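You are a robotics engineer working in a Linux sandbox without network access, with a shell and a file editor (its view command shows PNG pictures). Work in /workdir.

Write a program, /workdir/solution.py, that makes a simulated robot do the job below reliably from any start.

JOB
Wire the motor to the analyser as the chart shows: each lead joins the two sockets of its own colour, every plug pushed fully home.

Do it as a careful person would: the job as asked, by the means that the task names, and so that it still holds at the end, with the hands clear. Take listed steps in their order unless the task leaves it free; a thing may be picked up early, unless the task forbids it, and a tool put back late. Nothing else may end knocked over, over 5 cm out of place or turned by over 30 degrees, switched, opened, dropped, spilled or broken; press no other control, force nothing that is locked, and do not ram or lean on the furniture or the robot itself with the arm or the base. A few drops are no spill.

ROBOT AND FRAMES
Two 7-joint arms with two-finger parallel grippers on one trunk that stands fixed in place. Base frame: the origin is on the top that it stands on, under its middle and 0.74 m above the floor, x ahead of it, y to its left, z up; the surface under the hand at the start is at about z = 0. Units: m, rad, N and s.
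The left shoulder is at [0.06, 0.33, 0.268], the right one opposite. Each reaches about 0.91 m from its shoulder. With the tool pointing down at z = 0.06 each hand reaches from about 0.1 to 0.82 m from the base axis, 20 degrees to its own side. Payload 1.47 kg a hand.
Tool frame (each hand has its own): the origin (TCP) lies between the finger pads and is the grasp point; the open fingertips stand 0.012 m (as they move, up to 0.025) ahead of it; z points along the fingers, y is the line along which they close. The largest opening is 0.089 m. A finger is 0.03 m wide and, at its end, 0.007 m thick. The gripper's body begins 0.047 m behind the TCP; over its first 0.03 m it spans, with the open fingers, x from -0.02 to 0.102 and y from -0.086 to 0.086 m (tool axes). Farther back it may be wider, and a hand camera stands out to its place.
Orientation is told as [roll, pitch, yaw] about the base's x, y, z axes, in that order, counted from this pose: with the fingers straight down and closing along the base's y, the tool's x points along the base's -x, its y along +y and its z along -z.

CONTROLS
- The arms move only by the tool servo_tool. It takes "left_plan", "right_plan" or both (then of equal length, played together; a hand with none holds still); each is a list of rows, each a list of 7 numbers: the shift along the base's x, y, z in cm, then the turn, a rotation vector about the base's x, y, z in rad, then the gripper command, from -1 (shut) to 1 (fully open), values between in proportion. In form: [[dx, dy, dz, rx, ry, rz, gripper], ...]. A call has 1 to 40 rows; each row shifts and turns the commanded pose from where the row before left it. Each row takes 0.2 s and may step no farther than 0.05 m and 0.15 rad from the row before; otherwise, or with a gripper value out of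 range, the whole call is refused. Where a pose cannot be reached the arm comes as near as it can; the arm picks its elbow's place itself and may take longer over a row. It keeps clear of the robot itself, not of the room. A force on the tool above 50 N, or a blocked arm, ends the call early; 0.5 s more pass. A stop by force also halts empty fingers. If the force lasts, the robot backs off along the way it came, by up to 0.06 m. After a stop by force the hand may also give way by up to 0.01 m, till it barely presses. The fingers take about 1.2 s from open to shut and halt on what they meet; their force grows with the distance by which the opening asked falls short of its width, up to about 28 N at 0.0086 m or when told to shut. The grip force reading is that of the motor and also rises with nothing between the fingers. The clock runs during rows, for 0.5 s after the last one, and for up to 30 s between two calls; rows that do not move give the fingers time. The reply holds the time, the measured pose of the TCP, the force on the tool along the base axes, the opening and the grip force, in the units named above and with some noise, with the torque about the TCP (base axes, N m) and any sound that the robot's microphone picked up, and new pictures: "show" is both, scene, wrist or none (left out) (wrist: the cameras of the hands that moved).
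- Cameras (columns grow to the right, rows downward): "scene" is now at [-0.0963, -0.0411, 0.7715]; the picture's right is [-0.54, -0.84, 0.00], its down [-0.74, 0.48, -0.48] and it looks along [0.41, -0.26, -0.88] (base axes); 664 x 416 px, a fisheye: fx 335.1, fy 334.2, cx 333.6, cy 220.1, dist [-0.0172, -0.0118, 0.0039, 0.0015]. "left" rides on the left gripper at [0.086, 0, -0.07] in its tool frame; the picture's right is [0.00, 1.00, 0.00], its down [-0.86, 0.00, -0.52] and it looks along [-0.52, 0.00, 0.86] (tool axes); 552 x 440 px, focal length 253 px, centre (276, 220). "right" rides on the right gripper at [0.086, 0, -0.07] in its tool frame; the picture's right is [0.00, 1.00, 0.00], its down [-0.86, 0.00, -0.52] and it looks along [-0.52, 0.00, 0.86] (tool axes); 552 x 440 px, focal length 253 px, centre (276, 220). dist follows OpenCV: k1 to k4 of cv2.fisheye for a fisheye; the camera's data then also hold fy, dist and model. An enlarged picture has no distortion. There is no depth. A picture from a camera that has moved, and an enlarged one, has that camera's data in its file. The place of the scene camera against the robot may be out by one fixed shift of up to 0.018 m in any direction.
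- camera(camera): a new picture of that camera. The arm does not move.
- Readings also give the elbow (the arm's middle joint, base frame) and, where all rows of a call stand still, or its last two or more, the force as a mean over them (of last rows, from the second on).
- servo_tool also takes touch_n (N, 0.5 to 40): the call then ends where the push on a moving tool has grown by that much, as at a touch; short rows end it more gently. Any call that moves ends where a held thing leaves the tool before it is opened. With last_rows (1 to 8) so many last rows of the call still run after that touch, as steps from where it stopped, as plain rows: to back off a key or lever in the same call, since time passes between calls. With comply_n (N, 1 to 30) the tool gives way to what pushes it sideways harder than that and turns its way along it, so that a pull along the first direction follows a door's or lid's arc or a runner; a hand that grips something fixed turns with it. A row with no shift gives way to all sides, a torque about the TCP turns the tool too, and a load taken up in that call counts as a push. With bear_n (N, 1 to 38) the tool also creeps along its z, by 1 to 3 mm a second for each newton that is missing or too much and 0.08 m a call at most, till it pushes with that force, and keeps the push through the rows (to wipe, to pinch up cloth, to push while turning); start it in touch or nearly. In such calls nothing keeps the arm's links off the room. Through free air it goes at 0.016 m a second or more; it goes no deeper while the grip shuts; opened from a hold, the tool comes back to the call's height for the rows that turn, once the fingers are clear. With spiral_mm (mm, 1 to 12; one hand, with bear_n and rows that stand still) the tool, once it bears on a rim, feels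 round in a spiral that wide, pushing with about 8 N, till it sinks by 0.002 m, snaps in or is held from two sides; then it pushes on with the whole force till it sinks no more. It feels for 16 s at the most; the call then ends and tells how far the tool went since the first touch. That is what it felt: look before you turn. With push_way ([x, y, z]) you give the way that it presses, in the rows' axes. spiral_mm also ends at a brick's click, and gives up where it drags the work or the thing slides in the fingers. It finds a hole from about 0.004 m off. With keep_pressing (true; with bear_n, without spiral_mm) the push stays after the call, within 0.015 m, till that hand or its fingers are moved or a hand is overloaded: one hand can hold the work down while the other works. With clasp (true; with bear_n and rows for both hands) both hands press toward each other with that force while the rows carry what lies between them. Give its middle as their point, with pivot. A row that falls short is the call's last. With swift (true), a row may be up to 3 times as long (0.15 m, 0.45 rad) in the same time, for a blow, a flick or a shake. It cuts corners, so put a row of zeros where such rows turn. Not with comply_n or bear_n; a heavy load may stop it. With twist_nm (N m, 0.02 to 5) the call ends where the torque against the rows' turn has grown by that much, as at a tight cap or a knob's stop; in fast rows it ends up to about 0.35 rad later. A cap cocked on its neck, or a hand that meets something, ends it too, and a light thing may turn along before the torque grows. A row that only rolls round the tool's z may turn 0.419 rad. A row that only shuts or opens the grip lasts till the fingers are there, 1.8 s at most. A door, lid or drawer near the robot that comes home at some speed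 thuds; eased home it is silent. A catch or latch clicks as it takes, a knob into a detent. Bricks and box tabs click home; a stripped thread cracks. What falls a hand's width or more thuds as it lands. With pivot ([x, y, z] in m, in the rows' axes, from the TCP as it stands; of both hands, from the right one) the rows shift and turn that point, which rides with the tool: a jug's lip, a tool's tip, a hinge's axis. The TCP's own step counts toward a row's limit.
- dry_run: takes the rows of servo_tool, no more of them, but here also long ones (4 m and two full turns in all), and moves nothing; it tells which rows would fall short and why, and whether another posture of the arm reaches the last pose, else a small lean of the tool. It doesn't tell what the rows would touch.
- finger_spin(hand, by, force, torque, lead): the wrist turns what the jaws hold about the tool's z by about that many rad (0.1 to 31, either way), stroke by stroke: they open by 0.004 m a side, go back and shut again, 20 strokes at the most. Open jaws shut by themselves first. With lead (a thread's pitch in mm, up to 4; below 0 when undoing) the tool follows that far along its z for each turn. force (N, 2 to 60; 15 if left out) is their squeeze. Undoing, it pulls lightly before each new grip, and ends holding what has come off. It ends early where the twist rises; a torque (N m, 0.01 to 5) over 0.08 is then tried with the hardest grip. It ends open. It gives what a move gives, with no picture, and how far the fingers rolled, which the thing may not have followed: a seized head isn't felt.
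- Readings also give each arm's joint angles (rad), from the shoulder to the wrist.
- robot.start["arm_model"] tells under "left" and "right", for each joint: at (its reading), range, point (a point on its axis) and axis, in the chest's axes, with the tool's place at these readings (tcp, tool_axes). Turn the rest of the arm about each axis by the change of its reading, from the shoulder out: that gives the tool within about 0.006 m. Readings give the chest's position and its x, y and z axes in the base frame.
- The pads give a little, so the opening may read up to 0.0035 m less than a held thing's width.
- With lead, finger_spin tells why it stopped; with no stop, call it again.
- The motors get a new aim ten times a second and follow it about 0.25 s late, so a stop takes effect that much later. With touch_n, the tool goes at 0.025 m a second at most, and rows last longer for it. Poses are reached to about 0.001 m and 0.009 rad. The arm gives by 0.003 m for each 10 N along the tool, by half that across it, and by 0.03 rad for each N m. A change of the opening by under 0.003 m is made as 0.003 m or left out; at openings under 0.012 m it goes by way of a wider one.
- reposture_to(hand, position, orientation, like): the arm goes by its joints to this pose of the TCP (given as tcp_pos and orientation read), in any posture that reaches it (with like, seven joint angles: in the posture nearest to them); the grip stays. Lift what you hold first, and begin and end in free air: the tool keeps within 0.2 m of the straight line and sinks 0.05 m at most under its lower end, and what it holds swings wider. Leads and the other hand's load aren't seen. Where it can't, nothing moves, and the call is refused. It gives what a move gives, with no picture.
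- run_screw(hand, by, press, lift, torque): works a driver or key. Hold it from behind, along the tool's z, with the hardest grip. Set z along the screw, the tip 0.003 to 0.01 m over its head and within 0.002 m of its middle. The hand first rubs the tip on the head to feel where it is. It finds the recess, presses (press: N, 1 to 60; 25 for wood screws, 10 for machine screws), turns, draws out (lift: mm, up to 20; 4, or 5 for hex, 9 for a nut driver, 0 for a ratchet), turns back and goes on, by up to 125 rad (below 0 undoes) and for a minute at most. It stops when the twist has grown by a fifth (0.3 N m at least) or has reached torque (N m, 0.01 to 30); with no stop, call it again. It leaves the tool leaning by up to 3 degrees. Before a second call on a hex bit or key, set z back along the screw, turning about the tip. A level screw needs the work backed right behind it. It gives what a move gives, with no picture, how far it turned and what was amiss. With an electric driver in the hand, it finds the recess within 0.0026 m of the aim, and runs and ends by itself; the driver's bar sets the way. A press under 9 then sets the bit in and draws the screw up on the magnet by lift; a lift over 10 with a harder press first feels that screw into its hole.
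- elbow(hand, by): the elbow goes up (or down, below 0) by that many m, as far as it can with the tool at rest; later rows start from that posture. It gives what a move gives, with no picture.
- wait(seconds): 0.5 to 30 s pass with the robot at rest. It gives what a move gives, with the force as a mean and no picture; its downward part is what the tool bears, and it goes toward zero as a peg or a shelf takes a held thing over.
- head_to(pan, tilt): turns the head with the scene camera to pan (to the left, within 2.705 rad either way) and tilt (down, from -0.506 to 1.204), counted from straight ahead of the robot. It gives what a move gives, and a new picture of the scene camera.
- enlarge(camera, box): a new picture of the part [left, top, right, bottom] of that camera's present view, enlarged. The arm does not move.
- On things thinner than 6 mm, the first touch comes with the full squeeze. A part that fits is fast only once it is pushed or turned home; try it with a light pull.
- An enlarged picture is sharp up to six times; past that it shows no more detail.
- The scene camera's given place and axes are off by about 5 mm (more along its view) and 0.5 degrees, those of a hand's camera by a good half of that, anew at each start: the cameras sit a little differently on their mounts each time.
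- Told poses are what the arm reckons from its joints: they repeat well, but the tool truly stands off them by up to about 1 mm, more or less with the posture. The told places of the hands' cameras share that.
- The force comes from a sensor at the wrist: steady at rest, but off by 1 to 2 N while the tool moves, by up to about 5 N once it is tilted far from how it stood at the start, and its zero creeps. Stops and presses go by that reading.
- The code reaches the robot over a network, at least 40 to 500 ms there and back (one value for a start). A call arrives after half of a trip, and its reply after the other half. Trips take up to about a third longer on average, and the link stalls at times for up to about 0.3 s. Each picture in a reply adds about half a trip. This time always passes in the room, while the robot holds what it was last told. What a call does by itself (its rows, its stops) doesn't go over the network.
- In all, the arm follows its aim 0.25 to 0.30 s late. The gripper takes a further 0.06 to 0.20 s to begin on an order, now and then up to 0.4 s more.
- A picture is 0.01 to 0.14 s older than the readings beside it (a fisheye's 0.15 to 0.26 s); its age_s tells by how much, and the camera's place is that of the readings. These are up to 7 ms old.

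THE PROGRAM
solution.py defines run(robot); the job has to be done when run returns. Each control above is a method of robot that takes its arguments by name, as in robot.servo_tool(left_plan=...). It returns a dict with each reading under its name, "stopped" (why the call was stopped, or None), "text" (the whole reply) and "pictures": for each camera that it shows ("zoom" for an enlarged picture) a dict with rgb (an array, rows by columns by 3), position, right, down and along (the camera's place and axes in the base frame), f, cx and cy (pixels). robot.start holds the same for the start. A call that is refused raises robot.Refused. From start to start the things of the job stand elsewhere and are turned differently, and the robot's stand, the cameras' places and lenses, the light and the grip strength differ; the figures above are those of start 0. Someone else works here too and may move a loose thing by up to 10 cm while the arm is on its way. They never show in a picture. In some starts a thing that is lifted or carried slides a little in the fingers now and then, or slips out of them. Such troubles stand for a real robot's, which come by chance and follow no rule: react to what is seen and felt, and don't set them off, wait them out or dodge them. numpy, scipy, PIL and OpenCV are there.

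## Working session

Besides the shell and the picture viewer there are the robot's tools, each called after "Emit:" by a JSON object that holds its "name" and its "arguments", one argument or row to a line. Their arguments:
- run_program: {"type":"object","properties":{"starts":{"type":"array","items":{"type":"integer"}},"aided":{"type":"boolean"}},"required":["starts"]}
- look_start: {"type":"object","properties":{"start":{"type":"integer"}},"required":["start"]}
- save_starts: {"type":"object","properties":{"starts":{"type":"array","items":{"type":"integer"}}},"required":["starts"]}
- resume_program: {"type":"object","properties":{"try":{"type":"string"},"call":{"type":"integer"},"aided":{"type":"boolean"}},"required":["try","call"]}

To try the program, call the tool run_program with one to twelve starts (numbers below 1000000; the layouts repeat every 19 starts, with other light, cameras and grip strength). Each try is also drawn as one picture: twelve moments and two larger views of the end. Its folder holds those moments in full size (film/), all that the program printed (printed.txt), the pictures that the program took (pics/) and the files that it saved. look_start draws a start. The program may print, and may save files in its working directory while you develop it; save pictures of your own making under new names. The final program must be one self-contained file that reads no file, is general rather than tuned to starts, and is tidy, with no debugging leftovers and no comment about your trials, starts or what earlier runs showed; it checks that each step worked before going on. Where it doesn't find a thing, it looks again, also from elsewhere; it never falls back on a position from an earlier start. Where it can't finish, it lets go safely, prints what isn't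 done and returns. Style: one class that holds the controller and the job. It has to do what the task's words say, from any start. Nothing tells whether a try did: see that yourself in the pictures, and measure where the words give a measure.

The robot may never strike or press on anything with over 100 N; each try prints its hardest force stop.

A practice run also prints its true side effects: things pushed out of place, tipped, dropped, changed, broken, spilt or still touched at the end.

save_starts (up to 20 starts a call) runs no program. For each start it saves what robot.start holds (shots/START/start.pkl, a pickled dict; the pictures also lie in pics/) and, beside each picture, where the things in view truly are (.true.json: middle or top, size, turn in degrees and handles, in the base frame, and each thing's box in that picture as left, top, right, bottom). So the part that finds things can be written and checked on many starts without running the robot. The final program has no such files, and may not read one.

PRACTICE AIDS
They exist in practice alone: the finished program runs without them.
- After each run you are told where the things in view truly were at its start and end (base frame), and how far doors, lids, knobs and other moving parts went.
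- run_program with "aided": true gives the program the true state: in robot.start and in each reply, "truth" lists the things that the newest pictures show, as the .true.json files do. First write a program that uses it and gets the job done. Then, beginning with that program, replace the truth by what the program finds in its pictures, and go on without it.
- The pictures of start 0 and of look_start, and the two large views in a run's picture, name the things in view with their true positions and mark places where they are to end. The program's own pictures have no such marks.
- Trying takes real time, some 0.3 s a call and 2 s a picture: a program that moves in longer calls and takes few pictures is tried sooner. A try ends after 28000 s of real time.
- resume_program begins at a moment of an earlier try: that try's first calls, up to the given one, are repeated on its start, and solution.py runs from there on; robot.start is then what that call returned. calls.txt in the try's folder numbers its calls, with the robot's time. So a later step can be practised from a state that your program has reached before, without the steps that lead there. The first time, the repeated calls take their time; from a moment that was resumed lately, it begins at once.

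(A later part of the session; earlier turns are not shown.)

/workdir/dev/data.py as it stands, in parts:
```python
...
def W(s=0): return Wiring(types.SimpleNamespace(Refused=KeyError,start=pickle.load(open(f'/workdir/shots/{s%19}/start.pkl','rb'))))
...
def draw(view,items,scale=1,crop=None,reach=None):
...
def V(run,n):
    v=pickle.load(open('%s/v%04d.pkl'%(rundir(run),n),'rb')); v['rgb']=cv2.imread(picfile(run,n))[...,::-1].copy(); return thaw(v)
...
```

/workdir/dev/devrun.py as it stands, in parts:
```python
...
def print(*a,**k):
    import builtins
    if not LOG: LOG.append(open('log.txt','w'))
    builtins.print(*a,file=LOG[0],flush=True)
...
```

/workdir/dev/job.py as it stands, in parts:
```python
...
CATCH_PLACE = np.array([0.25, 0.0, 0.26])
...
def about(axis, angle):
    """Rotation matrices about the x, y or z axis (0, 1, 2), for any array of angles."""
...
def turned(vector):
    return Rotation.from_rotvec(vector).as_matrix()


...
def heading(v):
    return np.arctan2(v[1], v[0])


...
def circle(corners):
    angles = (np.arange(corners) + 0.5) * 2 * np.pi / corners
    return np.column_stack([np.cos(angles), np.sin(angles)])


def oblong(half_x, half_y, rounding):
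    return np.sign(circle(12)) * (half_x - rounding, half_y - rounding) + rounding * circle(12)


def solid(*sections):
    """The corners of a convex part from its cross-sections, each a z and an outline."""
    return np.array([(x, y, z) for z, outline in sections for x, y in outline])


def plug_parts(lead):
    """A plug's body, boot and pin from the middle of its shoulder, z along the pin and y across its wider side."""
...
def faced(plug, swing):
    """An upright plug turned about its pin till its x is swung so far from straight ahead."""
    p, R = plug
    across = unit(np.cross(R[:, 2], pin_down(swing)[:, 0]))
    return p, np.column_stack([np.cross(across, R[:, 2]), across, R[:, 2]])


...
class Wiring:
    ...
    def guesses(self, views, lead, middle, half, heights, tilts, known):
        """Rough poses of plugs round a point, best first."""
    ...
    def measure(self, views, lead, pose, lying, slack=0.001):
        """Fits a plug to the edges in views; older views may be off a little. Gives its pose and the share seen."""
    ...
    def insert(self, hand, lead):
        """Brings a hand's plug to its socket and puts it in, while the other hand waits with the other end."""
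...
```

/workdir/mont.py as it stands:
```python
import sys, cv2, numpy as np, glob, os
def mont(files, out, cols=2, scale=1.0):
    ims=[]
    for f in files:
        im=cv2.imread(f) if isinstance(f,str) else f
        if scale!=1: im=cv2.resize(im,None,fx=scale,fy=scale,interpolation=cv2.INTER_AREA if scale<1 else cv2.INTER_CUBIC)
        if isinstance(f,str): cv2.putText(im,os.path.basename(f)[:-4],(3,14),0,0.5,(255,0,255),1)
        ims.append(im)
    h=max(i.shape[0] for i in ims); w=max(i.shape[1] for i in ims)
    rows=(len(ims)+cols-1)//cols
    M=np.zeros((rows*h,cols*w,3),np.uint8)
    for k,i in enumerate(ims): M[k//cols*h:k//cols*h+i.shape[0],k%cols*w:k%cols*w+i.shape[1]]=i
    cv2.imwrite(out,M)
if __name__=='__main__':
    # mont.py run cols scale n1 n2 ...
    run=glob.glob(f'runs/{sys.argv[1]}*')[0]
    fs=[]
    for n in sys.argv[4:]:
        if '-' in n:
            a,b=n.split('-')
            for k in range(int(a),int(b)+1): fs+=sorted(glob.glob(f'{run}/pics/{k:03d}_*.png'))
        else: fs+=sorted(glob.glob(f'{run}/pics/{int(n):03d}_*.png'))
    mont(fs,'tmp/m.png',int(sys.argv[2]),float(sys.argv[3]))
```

View /workdir/tmp/m.png

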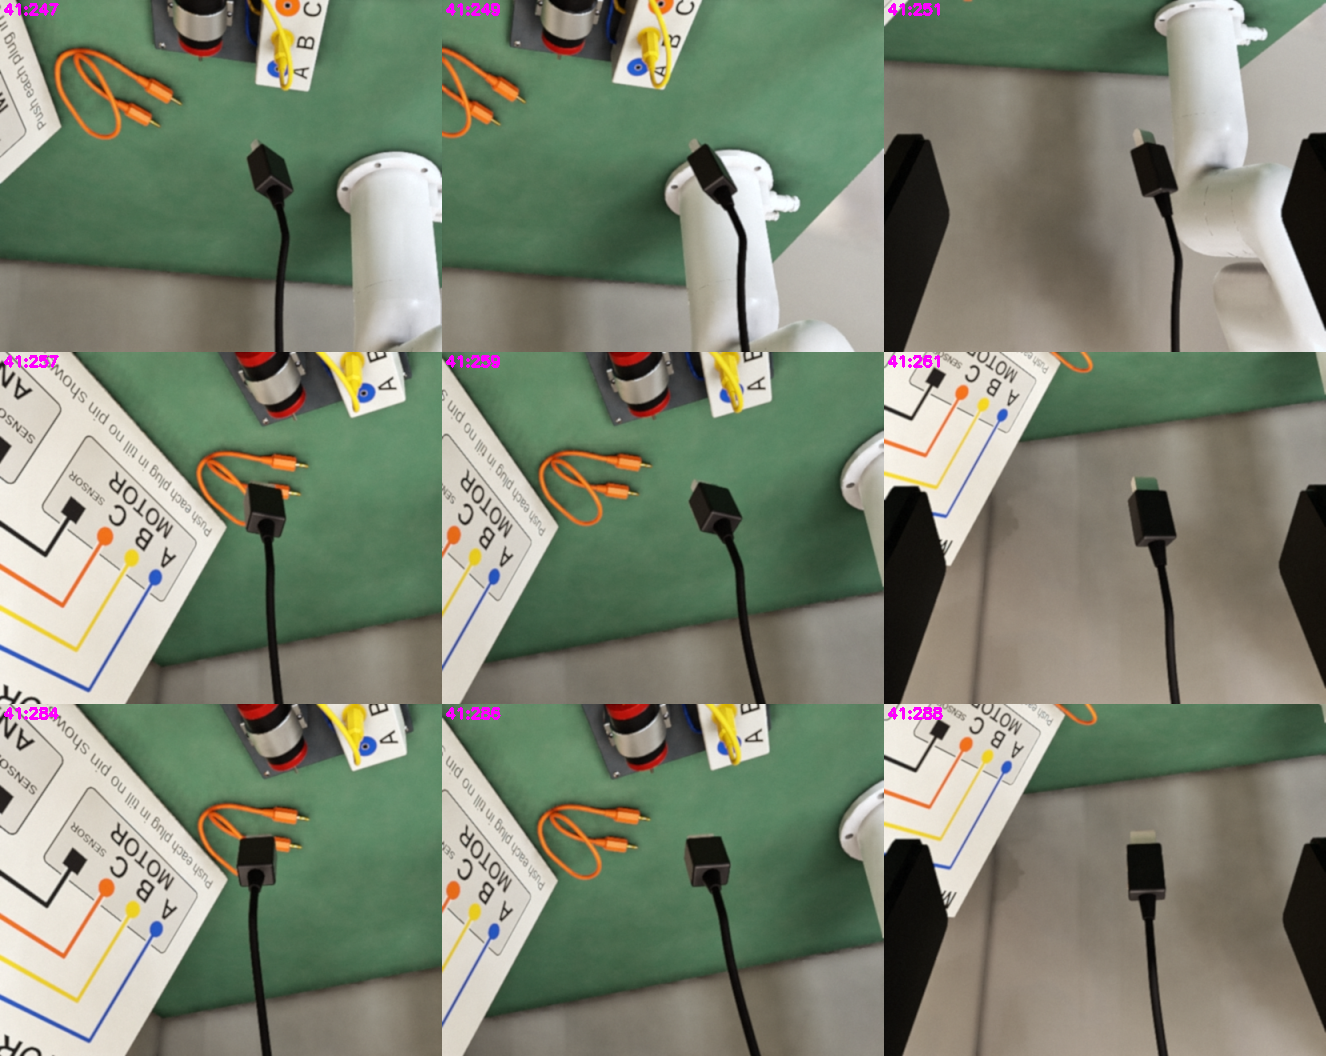

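```bash
cd /workdir; cat > tmp/t27.py <<'EOF'
import sys; sys.path.insert(0,'/workdir/dev')
from data import *
w=W(0); ims=[]
run='037_start41'
for ns in ((257,259,261),(274,276,278)):
    views=[V(run,n) for n in ns]
    heights = CATCH_PLACE[2] + np.arange(-0.06, 0.08, 0.004)
    G=w.guesses(views[:2],'black',CATCH_PLACE,(0.09,0.09),heights,(1.15,1.5),[])[:2]
    F=[]
    for place,axes in G:
        for roll in np.arange(8)*np.pi/8:
            pose,sh=w.measure(views,'black',(place,axes@about(2,roll)),False,slack=0.0003)
            p2,s2=w.measure(views,'black',pose,False,slack=0.0003)
            print(ns[0],round(np.degrees(heading((axes@about(2,roll))[:,0]))%180),'->',round(np.degrees(heading(pose[1][:,0]))%180),np.round(sh,2),'->',round(np.degrees(heading(p2[1][:,0]))%180),np.round(s2,2),((p2[0]-CATCH_PLACE)*1000).round(1)); F.append((sum(s2),p2))
    pose=max(F,key=lambda f:f[0])[1]
    ims+=[draw(v,[(plug_parts('black'),pose)],4,480,0.001) for v in views]
mont(ims,'/workdir/tmp/m.png',3,1)
EOF
python3 tmp/t27.py
```

```text
257 24 -> 40 [0.24 0.46 0.43] -> 49 [0.34 0.42 0.41] [-18.8   0.3  -5.4]
257 1 -> 179 [0.2  0.31 0.11] -> 180 [0.19 0.31 0.09] [-15.7  10.7 -10.5]
257 158 -> 163 [0.3  0.21 0.18] -> 163 [0.28 0.19 0.17] [-17.9   2.4  -7.4]
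257 136 -> 134 [0.26 0.28 0.55] -> 134 [0.26 0.28 0.55] [-20.   -3.7  -6.4]
257 114 -> 110 [0.12 0.36 0.34] -> 109 [0.14 0.37 0.34] [-19.7   2.   -5.5]
257 92 -> 90 [0.16 0.33 0.54] -> 90 [0.17 0.33 0.53] [-18.9   1.1  -6.5]
257 70 -> 68 [0.29 0.37 0.56] -> 68 [0.28 0.37 0.56] [-19.8  -2.   -6.2]
257 47 -> 51 [0.31 0.4  0.37] -> 52 [0.32 0.39 0.38] [-18.9   0.7  -5.6]
257 15 -> 39 [0.24 0.45 0.43] -> 49 [0.33 0.42 0.41] [-18.7   0.3  -5.4]
257 172 -> 173 [0.13 0.21 0.21] -> 2 [0.11 0.26 0.3 ] [-16.4   4.3  -5.4]
257 149 -> 132 [0.22 0.21 0.49] -> 132 [0.21 0.21 0.47] [-20.2  -4.8  -5.9]
257 127 -> 132 [0.2  0.2  0.49] -> 132 [0.21 0.22 0.47] [-20.2  -4.8  -5.9]
257 105 -> 106 [0.15 0.32 0.38] -> 108 [0.14 0.38 0.34] [-19.7   1.8  -5.5]
257 83 -> 90 [0.18 0.34 0.52] -> 90 [0.17 0.33 0.53] [-18.9   1.1  -6.5]
257 61 -> 58 [0.31 0.39 0.4 ] -> 55 [0.27 0.42 0.38] [-19.8   0.3  -5.9]
257 38 -> 48 [0.33 0.44 0.41] -> 50 [0.33 0.42 0.4 ] [-18.8   0.4  -5.4]
274 46 -> 63 [0.55 0.37 0.59] -> 63 [0.57 0.37 0.58] [-17.6   0.5  -5. ]
274 23 -> 19 [0.31 0.16 0.49] -> 19 [0.3  0.15 0.51] [-10.3  -8.1  -4.7]
274 0 -> 19 [0.31 0.16 0.49] -> 19 [0.31 0.15 0.52] [-10.3  -8.2  -4.7]
274 158 -> 153 [0.23 0.18 0.24] -> 135 [0.48 0.1  0.46] [-18.7   2.5  -6.6]
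274 136 -> 130 [0.25 0.16 0.31] -> 126 [0.3  0.14 0.3 ] [-11.8  -7.7  -5.3]
274 114 -> 126 [0.27 0.13 0.29] -> 128 [0.34 0.13 0.26] [-9.5 -9.2 -4.9]
274 92 -> 64 [0.58 0.37 0.58] -> 63 [0.55 0.36 0.57] [-17.6   0.5  -5. ]
274 69 -> 63 [0.56 0.38 0.58] -> 63 [0.56 0.36 0.58] [-17.6   0.5  -5. ]
274 22 -> 19 [0.31 0.15 0.51] -> 19 [0.32 0.15 0.51] [-9.9 -8.5 -4.7]
274 179 -> 19 [0.31 0.15 0.53] -> 19 [0.31 0.15 0.52] [-10.   -8.5  -4.7]
274 156 -> 134 [0.39 0.12 0.42] -> 135 [0.45 0.13 0.45] [-18.1   1.   -5. ]
274 134 -> 129 [0.29 0.15 0.23] -> 127 [0.25 0.12 0.29] [-9.8 -9.  -4.9]
274 112 -> 128 [0.34 0.12 0.26] -> 124 [0.28 0.12 0.26] [-9.2 -9.6 -5.7]
274 91 -> 64 [0.55 0.36 0.57] -> 63 [0.57 0.37 0.57] [-17.6   0.5  -5. ]
274 68 -> 64 [0.57 0.37 0.58] -> 63 [0.57 0.37 0.58] [-17.6   0.5  -5. ]
274 46 -> 63 [0.56 0.37 0.59] -> 63 [0.56 0.37 0.58] [-17.6   0.5  -5. ]
```

View /workdir/tmp/m.png

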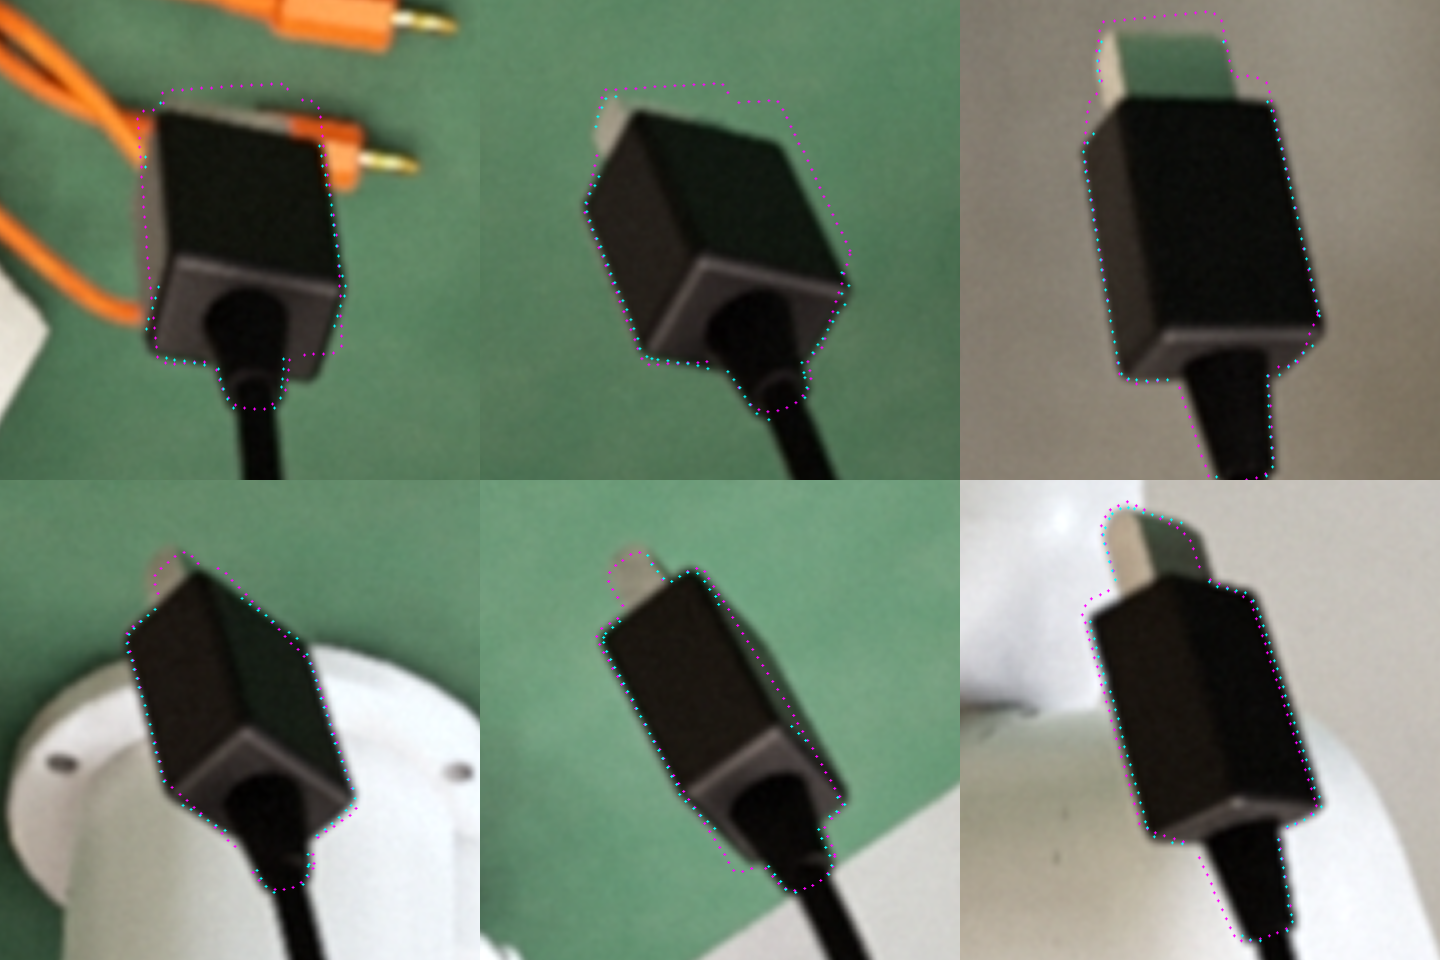

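```bash
cd /workdir; grep -n "hanging" runs/03[4-7]*/log.txt | cut -c1-140 | grep -v "NONE \[\]" | head -60 | sed 's/runs.//; s/.log.txt:[0-9]*//' ; grep -h "PICKED" runs/03[4-6]*/log.txt
```

```text
034_start41:#40 t88 hanging [13. 20. -5.] tilt5 to-52 x70 [0.55 0.45] | err [-1.2  0.4 -0.9] true yaw73 tilt85
034_start41:#71 t147 hanging [-31.  20.   2.] tilt19 to1 x2 [0.54 0.43] | err [-0.7 -1.2 -0.6] true yaw176 tilt69
034_start41:#85 t165 hanging [-37.  11.   1.] tilt19 to33 x30 [0.49 0.53] | err [ 0.5 -3.6  0.6] true yaw200 tilt69
034_start41:#94 t180 hanging [-43.  -4.  -3.] tilt19 to58 x51 [0.41 0.49] | err [-2.6 -0.9 -2.2] true yaw226 tilt69
034_start41:#108 t202 hanging [-23.  27.  -0.] tilt20 to-24 x165 [0.37 0.57] | err [-1.1 -3.4 -0.4] true yaw155 tilt70
034_start41:#122 t220 hanging [-29.  27.  -2.] tilt19 to3 x0 [0.59 0.48] | err [-1.5 -1.4 -1.2] true yaw175 tilt69
035_start41:#72 t148 hanging [-31.  21.   1.] tilt19 to1 x2 [0.57 0.46] | err [-1.1 -1.4 -1. ] true yaw176 tilt69
035_start41:#85 t168 hanging [-38.  12.  -1.] tilt19 to32 x30 [0.52 0.52] | err [-0.7 -2.6 -0.8] true yaw200 tilt69
035_start41:#94 t184 hanging [-43.  -4.  -3.] tilt20 to59 x52 [0.4  0.48] | err [-2.4  0.1 -1.9] true yaw227 tilt69
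036_start41:#41 t83 FAIL Run the free yellow plug is not seen hanging ['advance:1513', 'catch:1299', 'present:1283', 'hanging
036_start41:#54 t100 hanging [  6. -26.  -6.] tilt4 to73 x54 [0.81 0.85] | err [-0.2 -3.3  0.7] true yaw-78 tilt87
036_start41:#89 t167 hanging [-21.   3.  -3.] tilt19 to-25 x175 [0.75 0.63] | err [-1.3  1.1  0.2] true yaw153 tilt71
036_start41:#222 t433 hanging [ 9. 22. -3.] tilt4 to-57 x73 [0.54 0.42] | err [-1.4  0.3 -0.6] true yaw75 tilt86
036_start41:#253 t492 hanging [-8.  3. -4.] tilt19 to47 x47 [0.41 0.57] | err [-0.8 -2.1 -0.5] true yaw231 tilt72
036_start41:#262 t507 FAIL Run the free black plug is not seen hanging ['advance:1513', 'catch:1299', 'present:1283', 'hangi
036_start41:#273 t522 hanging [-9.  4. -5.] tilt17 to42 x54 [0.4  0.39] | err [-1.8 -0.7 -1.6] true yaw231 tilt72
036_start41:#282 t538 hanging [-9.  0. -4.] tilt18 to43 x67 [0.34 0.41] | err [-2.1 -4.5  0.3] true yaw231 tilt72
036_start41:#434 t858 hanging [-15.  12.  -9.] tilt24 to50 x54 [0.58 0.65] | err [-5.1  5.6 -6.5] true yaw236 tilt65
036_start41:#443 t873 hanging [-11.   5.  -4.] tilt25 to73 x66 [0.41 0.49] | err [-1.  -1.2 -1.4] true yaw250 tilt65
037_start38:#41 t92 hanging [16. 29. -1.] tilt5 to-45 x26 [0.78 0.79 0.61] | err [1.4 1.9 1.5] true yaw74 tilt85
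037_start38:#72 t153 hanging [-19.   1.  -4.] tilt15 to43 x32 [0.81 0.74 0.74] | err [-1.7  0.5 -0. ] true yaw227 tilt76
037_start38:#207 t424 hanging [16. 25. 19.] tilt38 to158 x161 [0.53 0.75 0.42] | err [1.  1.3 0.8] true yaw63 tilt53
037_start38:#238 t483 hanging [-24.   1.  19.] tilt29 to-26 x167 [0.86 0.73 0.84] | err [-1.3  1.2  0.5] true yaw214 tilt61
037_start38:#377 t790 hanging NONE [0.76 0.86 0.81]
037_start38:#385 t803 hanging NONE [0.8  0.87 0.81]
037_start38:#393 t816 hanging NONE [0.78 0.86 0.79]
037_start38:#401 t829 hanging NONE [0.8  0.85 0.81]
037_start38:#401 t829 FAIL Run the blue plug is not seen hanging before the right hand ['advance:1530', 'catch:1316', 'prese
037_start38:#415 t849 hanging NONE [0.89 0.81 0.6 ]
037_start38:#423 t862 hanging NONE [0.86 0.84 0.56]
037_start38:#431 t874 hanging NONE [0.85 0.75 0.63]
037_start38:#439 t887 hanging NONE [0.87 0.77 0.58]
037_start38:#439 t887 FAIL Run the blue plug is not seen hanging before the right hand ['advance:1530', 'catch:1316', 'prese
037_start38:#453 t908 hanging NONE [0.75 0.63 0.64]
037_start38:#461 t922 hanging NONE [0.61 0.78 0.64]
037_start38:#469 t936 hanging NONE [0.6  0.81 0.62]
037_start38:#477 t949 hanging NONE [0.59 0.79 0.63]
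037_start38:#477 t949 FAIL Run the blue plug is not seen hanging before the right hand ['advance:1530', 'catch:1316', 'prese
037_start41:#42 t87 hanging NONE [0.11 0.24 0.  ]
037_start41:#50 t99 hanging [-15. -22.  -7.] tilt5 to130 x115 [0.83 0.71 0.64] | err [-1.3 -2.9 -0.2] true yaw253 tilt85
037_start41:#81 t157 hanging NONE [0.29 0.62 0.03]
037_start41:#89 t169 hanging [22. -5.  1.] tilt20 to-129 x34 [0.63 0.59 0.5 ] | err [-1.6  1.5  0.1] true yaw56 tilt71
037_start41:#220 t434 hanging [10. 21. -5.] tilt5 to-61 x74 [0.58 0.51 0.43] | err [-1.6  0.9  0. ] true yaw75 tilt85
037_start41:#251 t491 hanging [-19.   0.  -5.] tilt17 to51 x46 [0.46 0.59 0.44] | err [-0.9 -2.7 -0.3] true yaw229 tilt74
037_start41:#261 t509 hanging [-20.  -2.  -6.] tilt15 to40 x68 [0.29 0.38 0.56] | err [-2.2 -4.2 -1.1] true yaw229 tilt74
037_start41:#266 t518 FAIL Run the fingers have not shut squarely on the hanging black plug ['advance:1530', 'catch:1325']
037_start41:#278 t535 hanging [-18.   0.  -5.] tilt19 to77 x63 [0.56 0.38 0.59] | err [-0.5 -1.5 -0.2] true yaw251 tilt73
037_start41:#288 t552 hanging [-17.  -1.  -6.] tilt17 to67 x73 [0.42 0.53 0.42] | err [-0.5 -1.9 -0.8] true yaw251 tilt73
037_start41:#420 t813 hanging [-14.  20.  -3.] tilt6 to-120 x63 [0.6  0.64 0.59] | err [-1.2  1.2 -0.1] true yaw106 tilt86
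037_start41:#451 t870 hanging NONE [0.62 0.21 0.04]
037_start41:#459 t883 hanging [ 9.  7. -1.] tilt18 to115 x145 [0.54 0.65 0.39] | err [-0.3 -3.5  0.9] true yaw-72 tilt73
037_start41:#614 t1172 FAIL Run the orange plug is not seen hanging before the right hand ['advance:1530', 'catch:1316', 'p
037_start41:#652 t1229 FAIL Run the orange plug is not seen hanging before the right hand ['advance:1530', 'catch:1316', 'p
037_start41:#690 t1287 FAIL Run the orange plug is not seen hanging before the right hand ['advance:1530', 'catch:1316', 'p
037_start41:#728 t1344 FAIL Run the orange plug is not seen hanging before the right hand ['advance:1530', 'catch:1316', 'p
#29 t68 PICKED black [3.14 0.   0.03] [('right', 0.0172)]
#30 t67 PICKED yellow [3.14 0.   0.03] [('left', 0.0128)]
#211 t412 PICKED black [3.14 0.   0.03] [('right', 0.0172)]
```

```bash
cd /workdir; cat > tmp/t28.py <<'EOF'
import sys; sys.path.insert(0,'/workdir/dev')
from data import *
w=W(0); ims=[]
run='037_start41'
def parts(d):
    hx,hy,L,r0,r1,Lb,tx,ty,Lt=d
    boot = solid((-Lb, r1 * circle(12)), (-L, r0 * circle(12))), 'black'
    body, end, tongue = oblong(hx, hy, 0.0012), oblong(hx-0.0009, hy-0.0009, 0.0006), oblong(tx, ty, 0.0003)
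    return [(solid((-L, end), (-L+0.001, body), (-0.001, body), (0, end)), 'black'), boot,(solid((0, tongue), (Lt-0.0015, tongue), (Lt, tongue * (0.6, 0.9))), "silver")]
d0=np.array([0.006,0.0085,0.024,0.0043,0.00285,0.0342,0.00225,0.006,0.009])
for ns in ((216,218,220),(247,249,251),(257,259,261),(274,276,278),(284,286,288)):
    views=[V(run,n) for n in ns]
    t=[t for t in views[-1]['truth'] if t['name']=='sensor plug']; t=min(t,key=lambda t:abs(t['centre'][2]-0.27))
    heights = CATCH_PLACE[2] + np.arange(-0.06, 0.08, 0.004)
    place,axes=w.guesses(views[:2],'black',CATCH_PLACE,(0.09,0.09),heights,(1.15,1.5),[])[0]
    rng=np.random.default_rng(0); F=[]
    for k in range(24):
        R=turned(rng.normal(0,0.12,3))@axes; p=place-0.012*axes[:,2]+0.012*R[:,2]+rng.normal(0,0.002,3)
        pose=faced((p,R),np.radians(t['yaw']+90))
        for _ in range(2): pose,sh=w.measure(views,'black',pose,False,slack=0.0003)
        F.append((sum(sh),pose,sh))
    F.sort(key=lambda f:-f[0])
    print(ns[0],'true',t['yaw']+90,90-t['tilt'],[(round(f[0],2),round(np.degrees(heading(f[1][1][:,0]))%180),round(np.degrees(np.arccos(-f[1][1][2,2])))) for f in F[:24:3]])
    pose=F[0][1]; print('   err',((pose[0]-0.0125*pose[1][:,2]-t['centre'])*1000).round(1),np.round(F[0][2],2))
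    ims+=[draw(v,[(plug_parts('black'),pose)],4,330,0.001) for v in views]
mont(ims,'/workdir/tmp/m.png',6,1)
EOF
python3 tmp/t28.py | sed 's/np.float64//g'
```

```text
216 true 75.0 85 [((1.53), 74, 5), ((1.52), 74, 5), ((1.52), 74, 5), ((1.52), 74, 5), ((1.47), 76, 5), ((1.45), 77, 5), ((1.44), 77, 5), ((1.44), 77, 5)]
   err [-1.6  0.9  0. ] [0.59 0.51 0.43]
247 true 229.0 74 [((1.5), 46, 17), ((1.5), 46, 17), ((1.5), 46, 17), ((1.5), 46, 17), ((1.5), 46, 17), ((1.5), 46, 17), ((1.5), 46, 17), ((1.5), 46, 17)]
   err [-0.9 -2.7 -0.3] [0.47 0.58 0.44]
257 true 229.0 74 [((1.22), 67, 16), ((1.22), 67, 16), ((1.21), 67, 16), ((1.12), 51, 19), ((1.11), 51, 19), ((1.1), 55, 17), ((1.1), 55, 17), ((1.08), 52, 19)]
   err [-2.1 -3.9 -1.1] [0.29 0.37 0.56]
274 true 251.0 73 [((1.53), 63, 19), ((1.52), 63, 19), ((1.51), 63, 19), ((1.51), 63, 19), ((1.51), 63, 19), ((1.51), 63, 19), ((1.5), 63, 19), ((1.5), 63, 19)]
   err [-0.4 -1.5 -0.2] [0.57 0.37 0.59]
284 true 251.0 73 [((1.36), 74, 17), ((1.35), 75, 18), ((1.35), 75, 18), ((1.35), 75, 18), ((1.35), 75, 18), ((0.95), 72, 22), ((0.82), 67, 12), ((0.65), 70, 12)]
   err [-0.5 -1.9 -0.8] [0.42 0.53 0.41]
```

View /workdir/tmp/m.png

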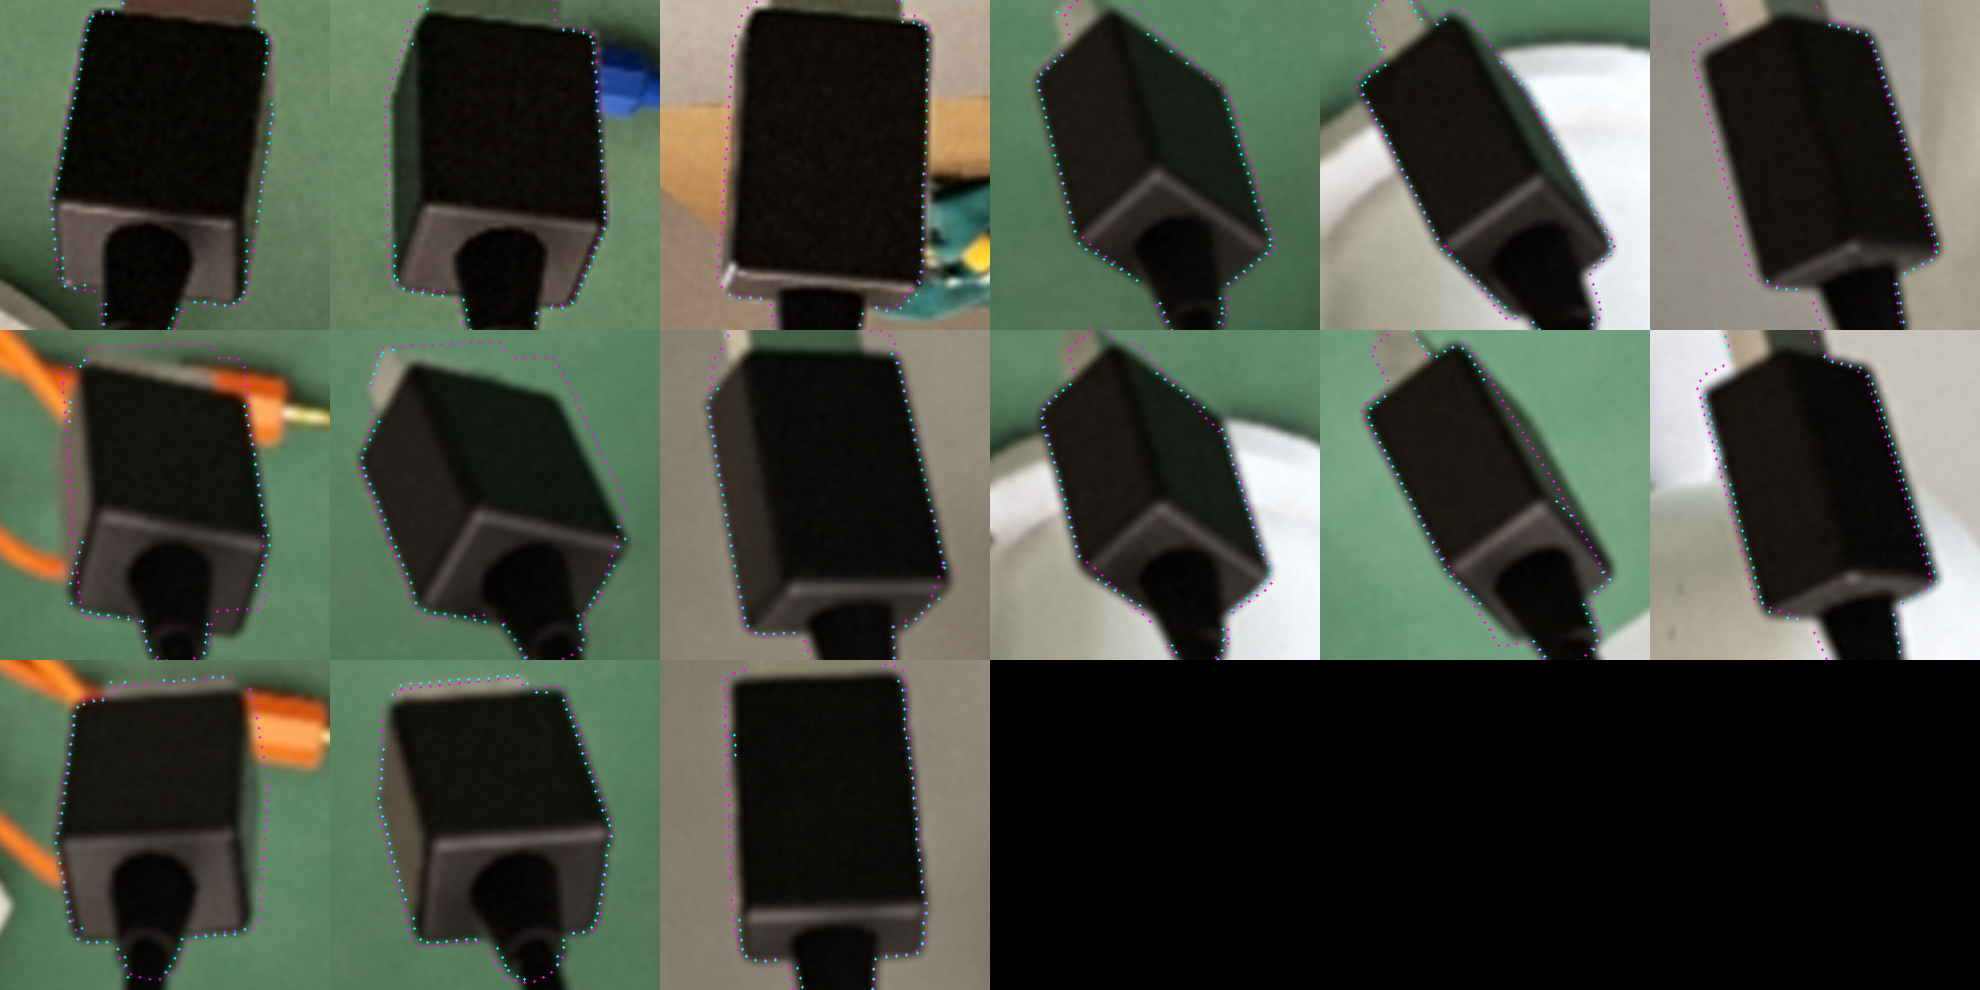

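```bash
cd /workdir; cat > tmp/t29.py <<'EOF'
import sys; sys.path.insert(0,'/workdir/dev')
from data import *
w=W(0)
C=[('037_start41',n,l) for n,l in ((220,'black'),(251,'black'),(261,'black'),(278,'black'),(288,'black'),(42,'yellow'),(50,'yellow'),(81,'yellow'),(89,'yellow'),(420,'blue'),(451,'blue'),(459,'blue'))]+[('037_start38',n,l) for n,l in ((41,'yellow'),(207,'blue'),(238,'blue'),(377,'blue'),(453,'blue'))]
for run,n,lead in C:
    views=[V(run,k) for k in (n-4,n-2,n)]
    t=[t for t in views[-1]['truth'] if t['name'].startswith(lead.replace('black','sensor')) and 'plug' in t['name']]; t=min(t,key=lambda t:abs(t['centre'][2]-0.27))
    heights = CATCH_PLACE[2] + np.arange(-0.06, 0.08, 0.004)
    G=w.guesses(views[:2],lead,CATCH_PLACE,(0.09,0.09),heights,(0.7,1.1,1.5),[])[:2]; out=[]
    for slack in (0.0003,0.001,0.002):
        F=[w.measure(views,lead,(p,R@about(2,r)),False,slack=slack) for p,R in G for r in (np.arange(4)*np.pi/4 if lead=='black' else (0,))]
        pose,sh=max(F,key=lambda f:sum(f[1])); pose,sh=w.measure(views,lead,pose,False,slack=slack)
        e=((pose[0]-(0.0125 if lead=='black' else 0.01)*pose[1][:,2]-t['centre'])*1000).round(1)
        out.append('%s x%d t%d %s'%(np.round(sh,2),np.degrees(heading(pose[1][:,0]))%180,np.degrees(np.arccos(-pose[1][2,2])),e))
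    print(n,lead[:3],'x%d t%d'%((t['yaw']+90)%180,90-t['tilt']),' | '.join(out))
EOF
python3 tmp/t29.py | sed 's/  */ /g; s/0\./\./g'
```

```text
220 bla x75 t85 [.59 .52 .41] x74 t5 [-1.6 .7 -.1] | [.45 .52 .63] x79 t5 [-2. -.5 -1.2] | [.63 .58 .6 ] x77 t4 [-3.4 -4.2 -4.7]
251 bla x49 t74 [.47 .58 .44] x46 t17 [-.9 -2.7 -.3] | [.5 .59 .46] x45 t17 [-.9 -1.8 -.8] | [.56 .65 .64] x46 t16 [-1.1 2.3 -4. ]
261 bla x49 t74 [.29 .37 .56] x67 t15 [-2.1 -3.9 -1.1] | [.43 .43 .45] x50 t18 [-.6 -1.5 -1.7] | [.52 .51 .44] x50 t16 [ 2. 3.2 -6.4]
278 bla x71 t73 [.57 .36 .58] x63 t19 [-.5 -1.5 -.2] | [.59 .38 .57] x63 t19 [-.7 -1. -.7] | [.62 .41 .58] x64 t18 [-1.4 .5 -2.1]
288 bla x71 t73 [.41 .53 .41] x74 t17 [-.6 -1.9 -.9] | [.42 .56 .44] x73 t17 [ . -1. -1.5] | [.49 .63 .41] x71 t15 [ 3.4 4.3 -6.6]
42 yel x78 t87 [.74 .02 . ] x37 t7 [ 17. -17. 4.8] | [.75 .03 . ] x38 t7 [ 17.2 -16.3 4.1] | [.75 .03 . ] x38 t7 [ 17.2 -16.3 4. ]
50 yel x73 t85 [.83 .71 .64] x115 t5 [-1.3 -3. -.1] | [.86 .74 .68] x115 t4 [-1.3 -2. -.9] | [.85 .78 .71] x115 t4 [-1.3 -1.3 -1.5]
81 yel x56 t71 [.04 .61 .53] x35 t19 [-1.5 1.1 .2] | [.75 .7 .57] x55 t19 [ .3 1.1 -1.2] | [.77 .7 .57] x55 t19 [ .4 1.2 -1.1]
89 yel x56 t71 [.69 .59 .51] x30 t19 [-1.6 1.5 .1] | [.69 .61 .5 ] x32 t19 [-1.5 1.7 .1] | [.69 .61 .5 ] x31 t19 [-1.5 1.7 .1]
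420 blu x106 t86 [.59 .64 .6 ] x62 t5 [-1.2 1.2 -.1] | [.7 .67 .66] x65 t5 [-1.7 .2 -1.3] | [.71 .72 .69] x63 t4 [-2.8 -2.1 -3.4]
451 blu x108 t73 [.14 .54 .02] x92 t6 [ -8.7 19.3 -17.5] | [.14 .57 .02] x92 t7 [ -8.8 18.4 -16.6] | [.65 .53 .4 ] x97 t18 [-7.4 12.5 -3.8]
459 blu x108 t73 [.49 .58 .32] x116 t17 [-.5 -3.1 .7] | [.61 .72 .48] x110 t17 [-.1 -2. -.1] | [.63 .77 .57] x109 t16 [ . .3 -1.9]
41 yel x74 t85 [.78 .79 .6 ] x26 t4 [1.4 1.9 1.5] | [.83 .8 .63] x27 t4 [1.2 1.5 1.4] | [.84 .8 .63] x27 t4 [1.1 1.4 1.3]
207 blu x63 t53 [.55 .74 .4 ] x156 t37 [1. 1.2 .8] | [.67 .77 .48] x155 t37 [.9 1.4 1.1] | [.69 .79 .51] x152 t37 [.4 .2 .1]
238 blu x34 t61 [.87 .83 .82] x167 t28 [-1.3 1.1 .5] | [.88 .85 .86] x171 t28 [-1.4 2.3 -.3] | [.87 .9 .87] x173 t28 [-1.4 3.1 -.9]
377 blu x179 t43 [.78 .87 .8 ] x172 t46 [-.9 .4 .8] | [.81 .89 .86] x169 t46 [-.3 1.3 .1] | [.86 .89 .88] x174 t46 [ .3 2.9 -1.1]
453 blu x179 t43 [.82 .57 .7 ] x171 t46 [-1.1 .8 1. ] | [.84 .67 .75] x174 t46 [-1.6 2.3 . ] | [.85 .79 .76] x179 t46 [-2.5 4.4 -1.4]
```

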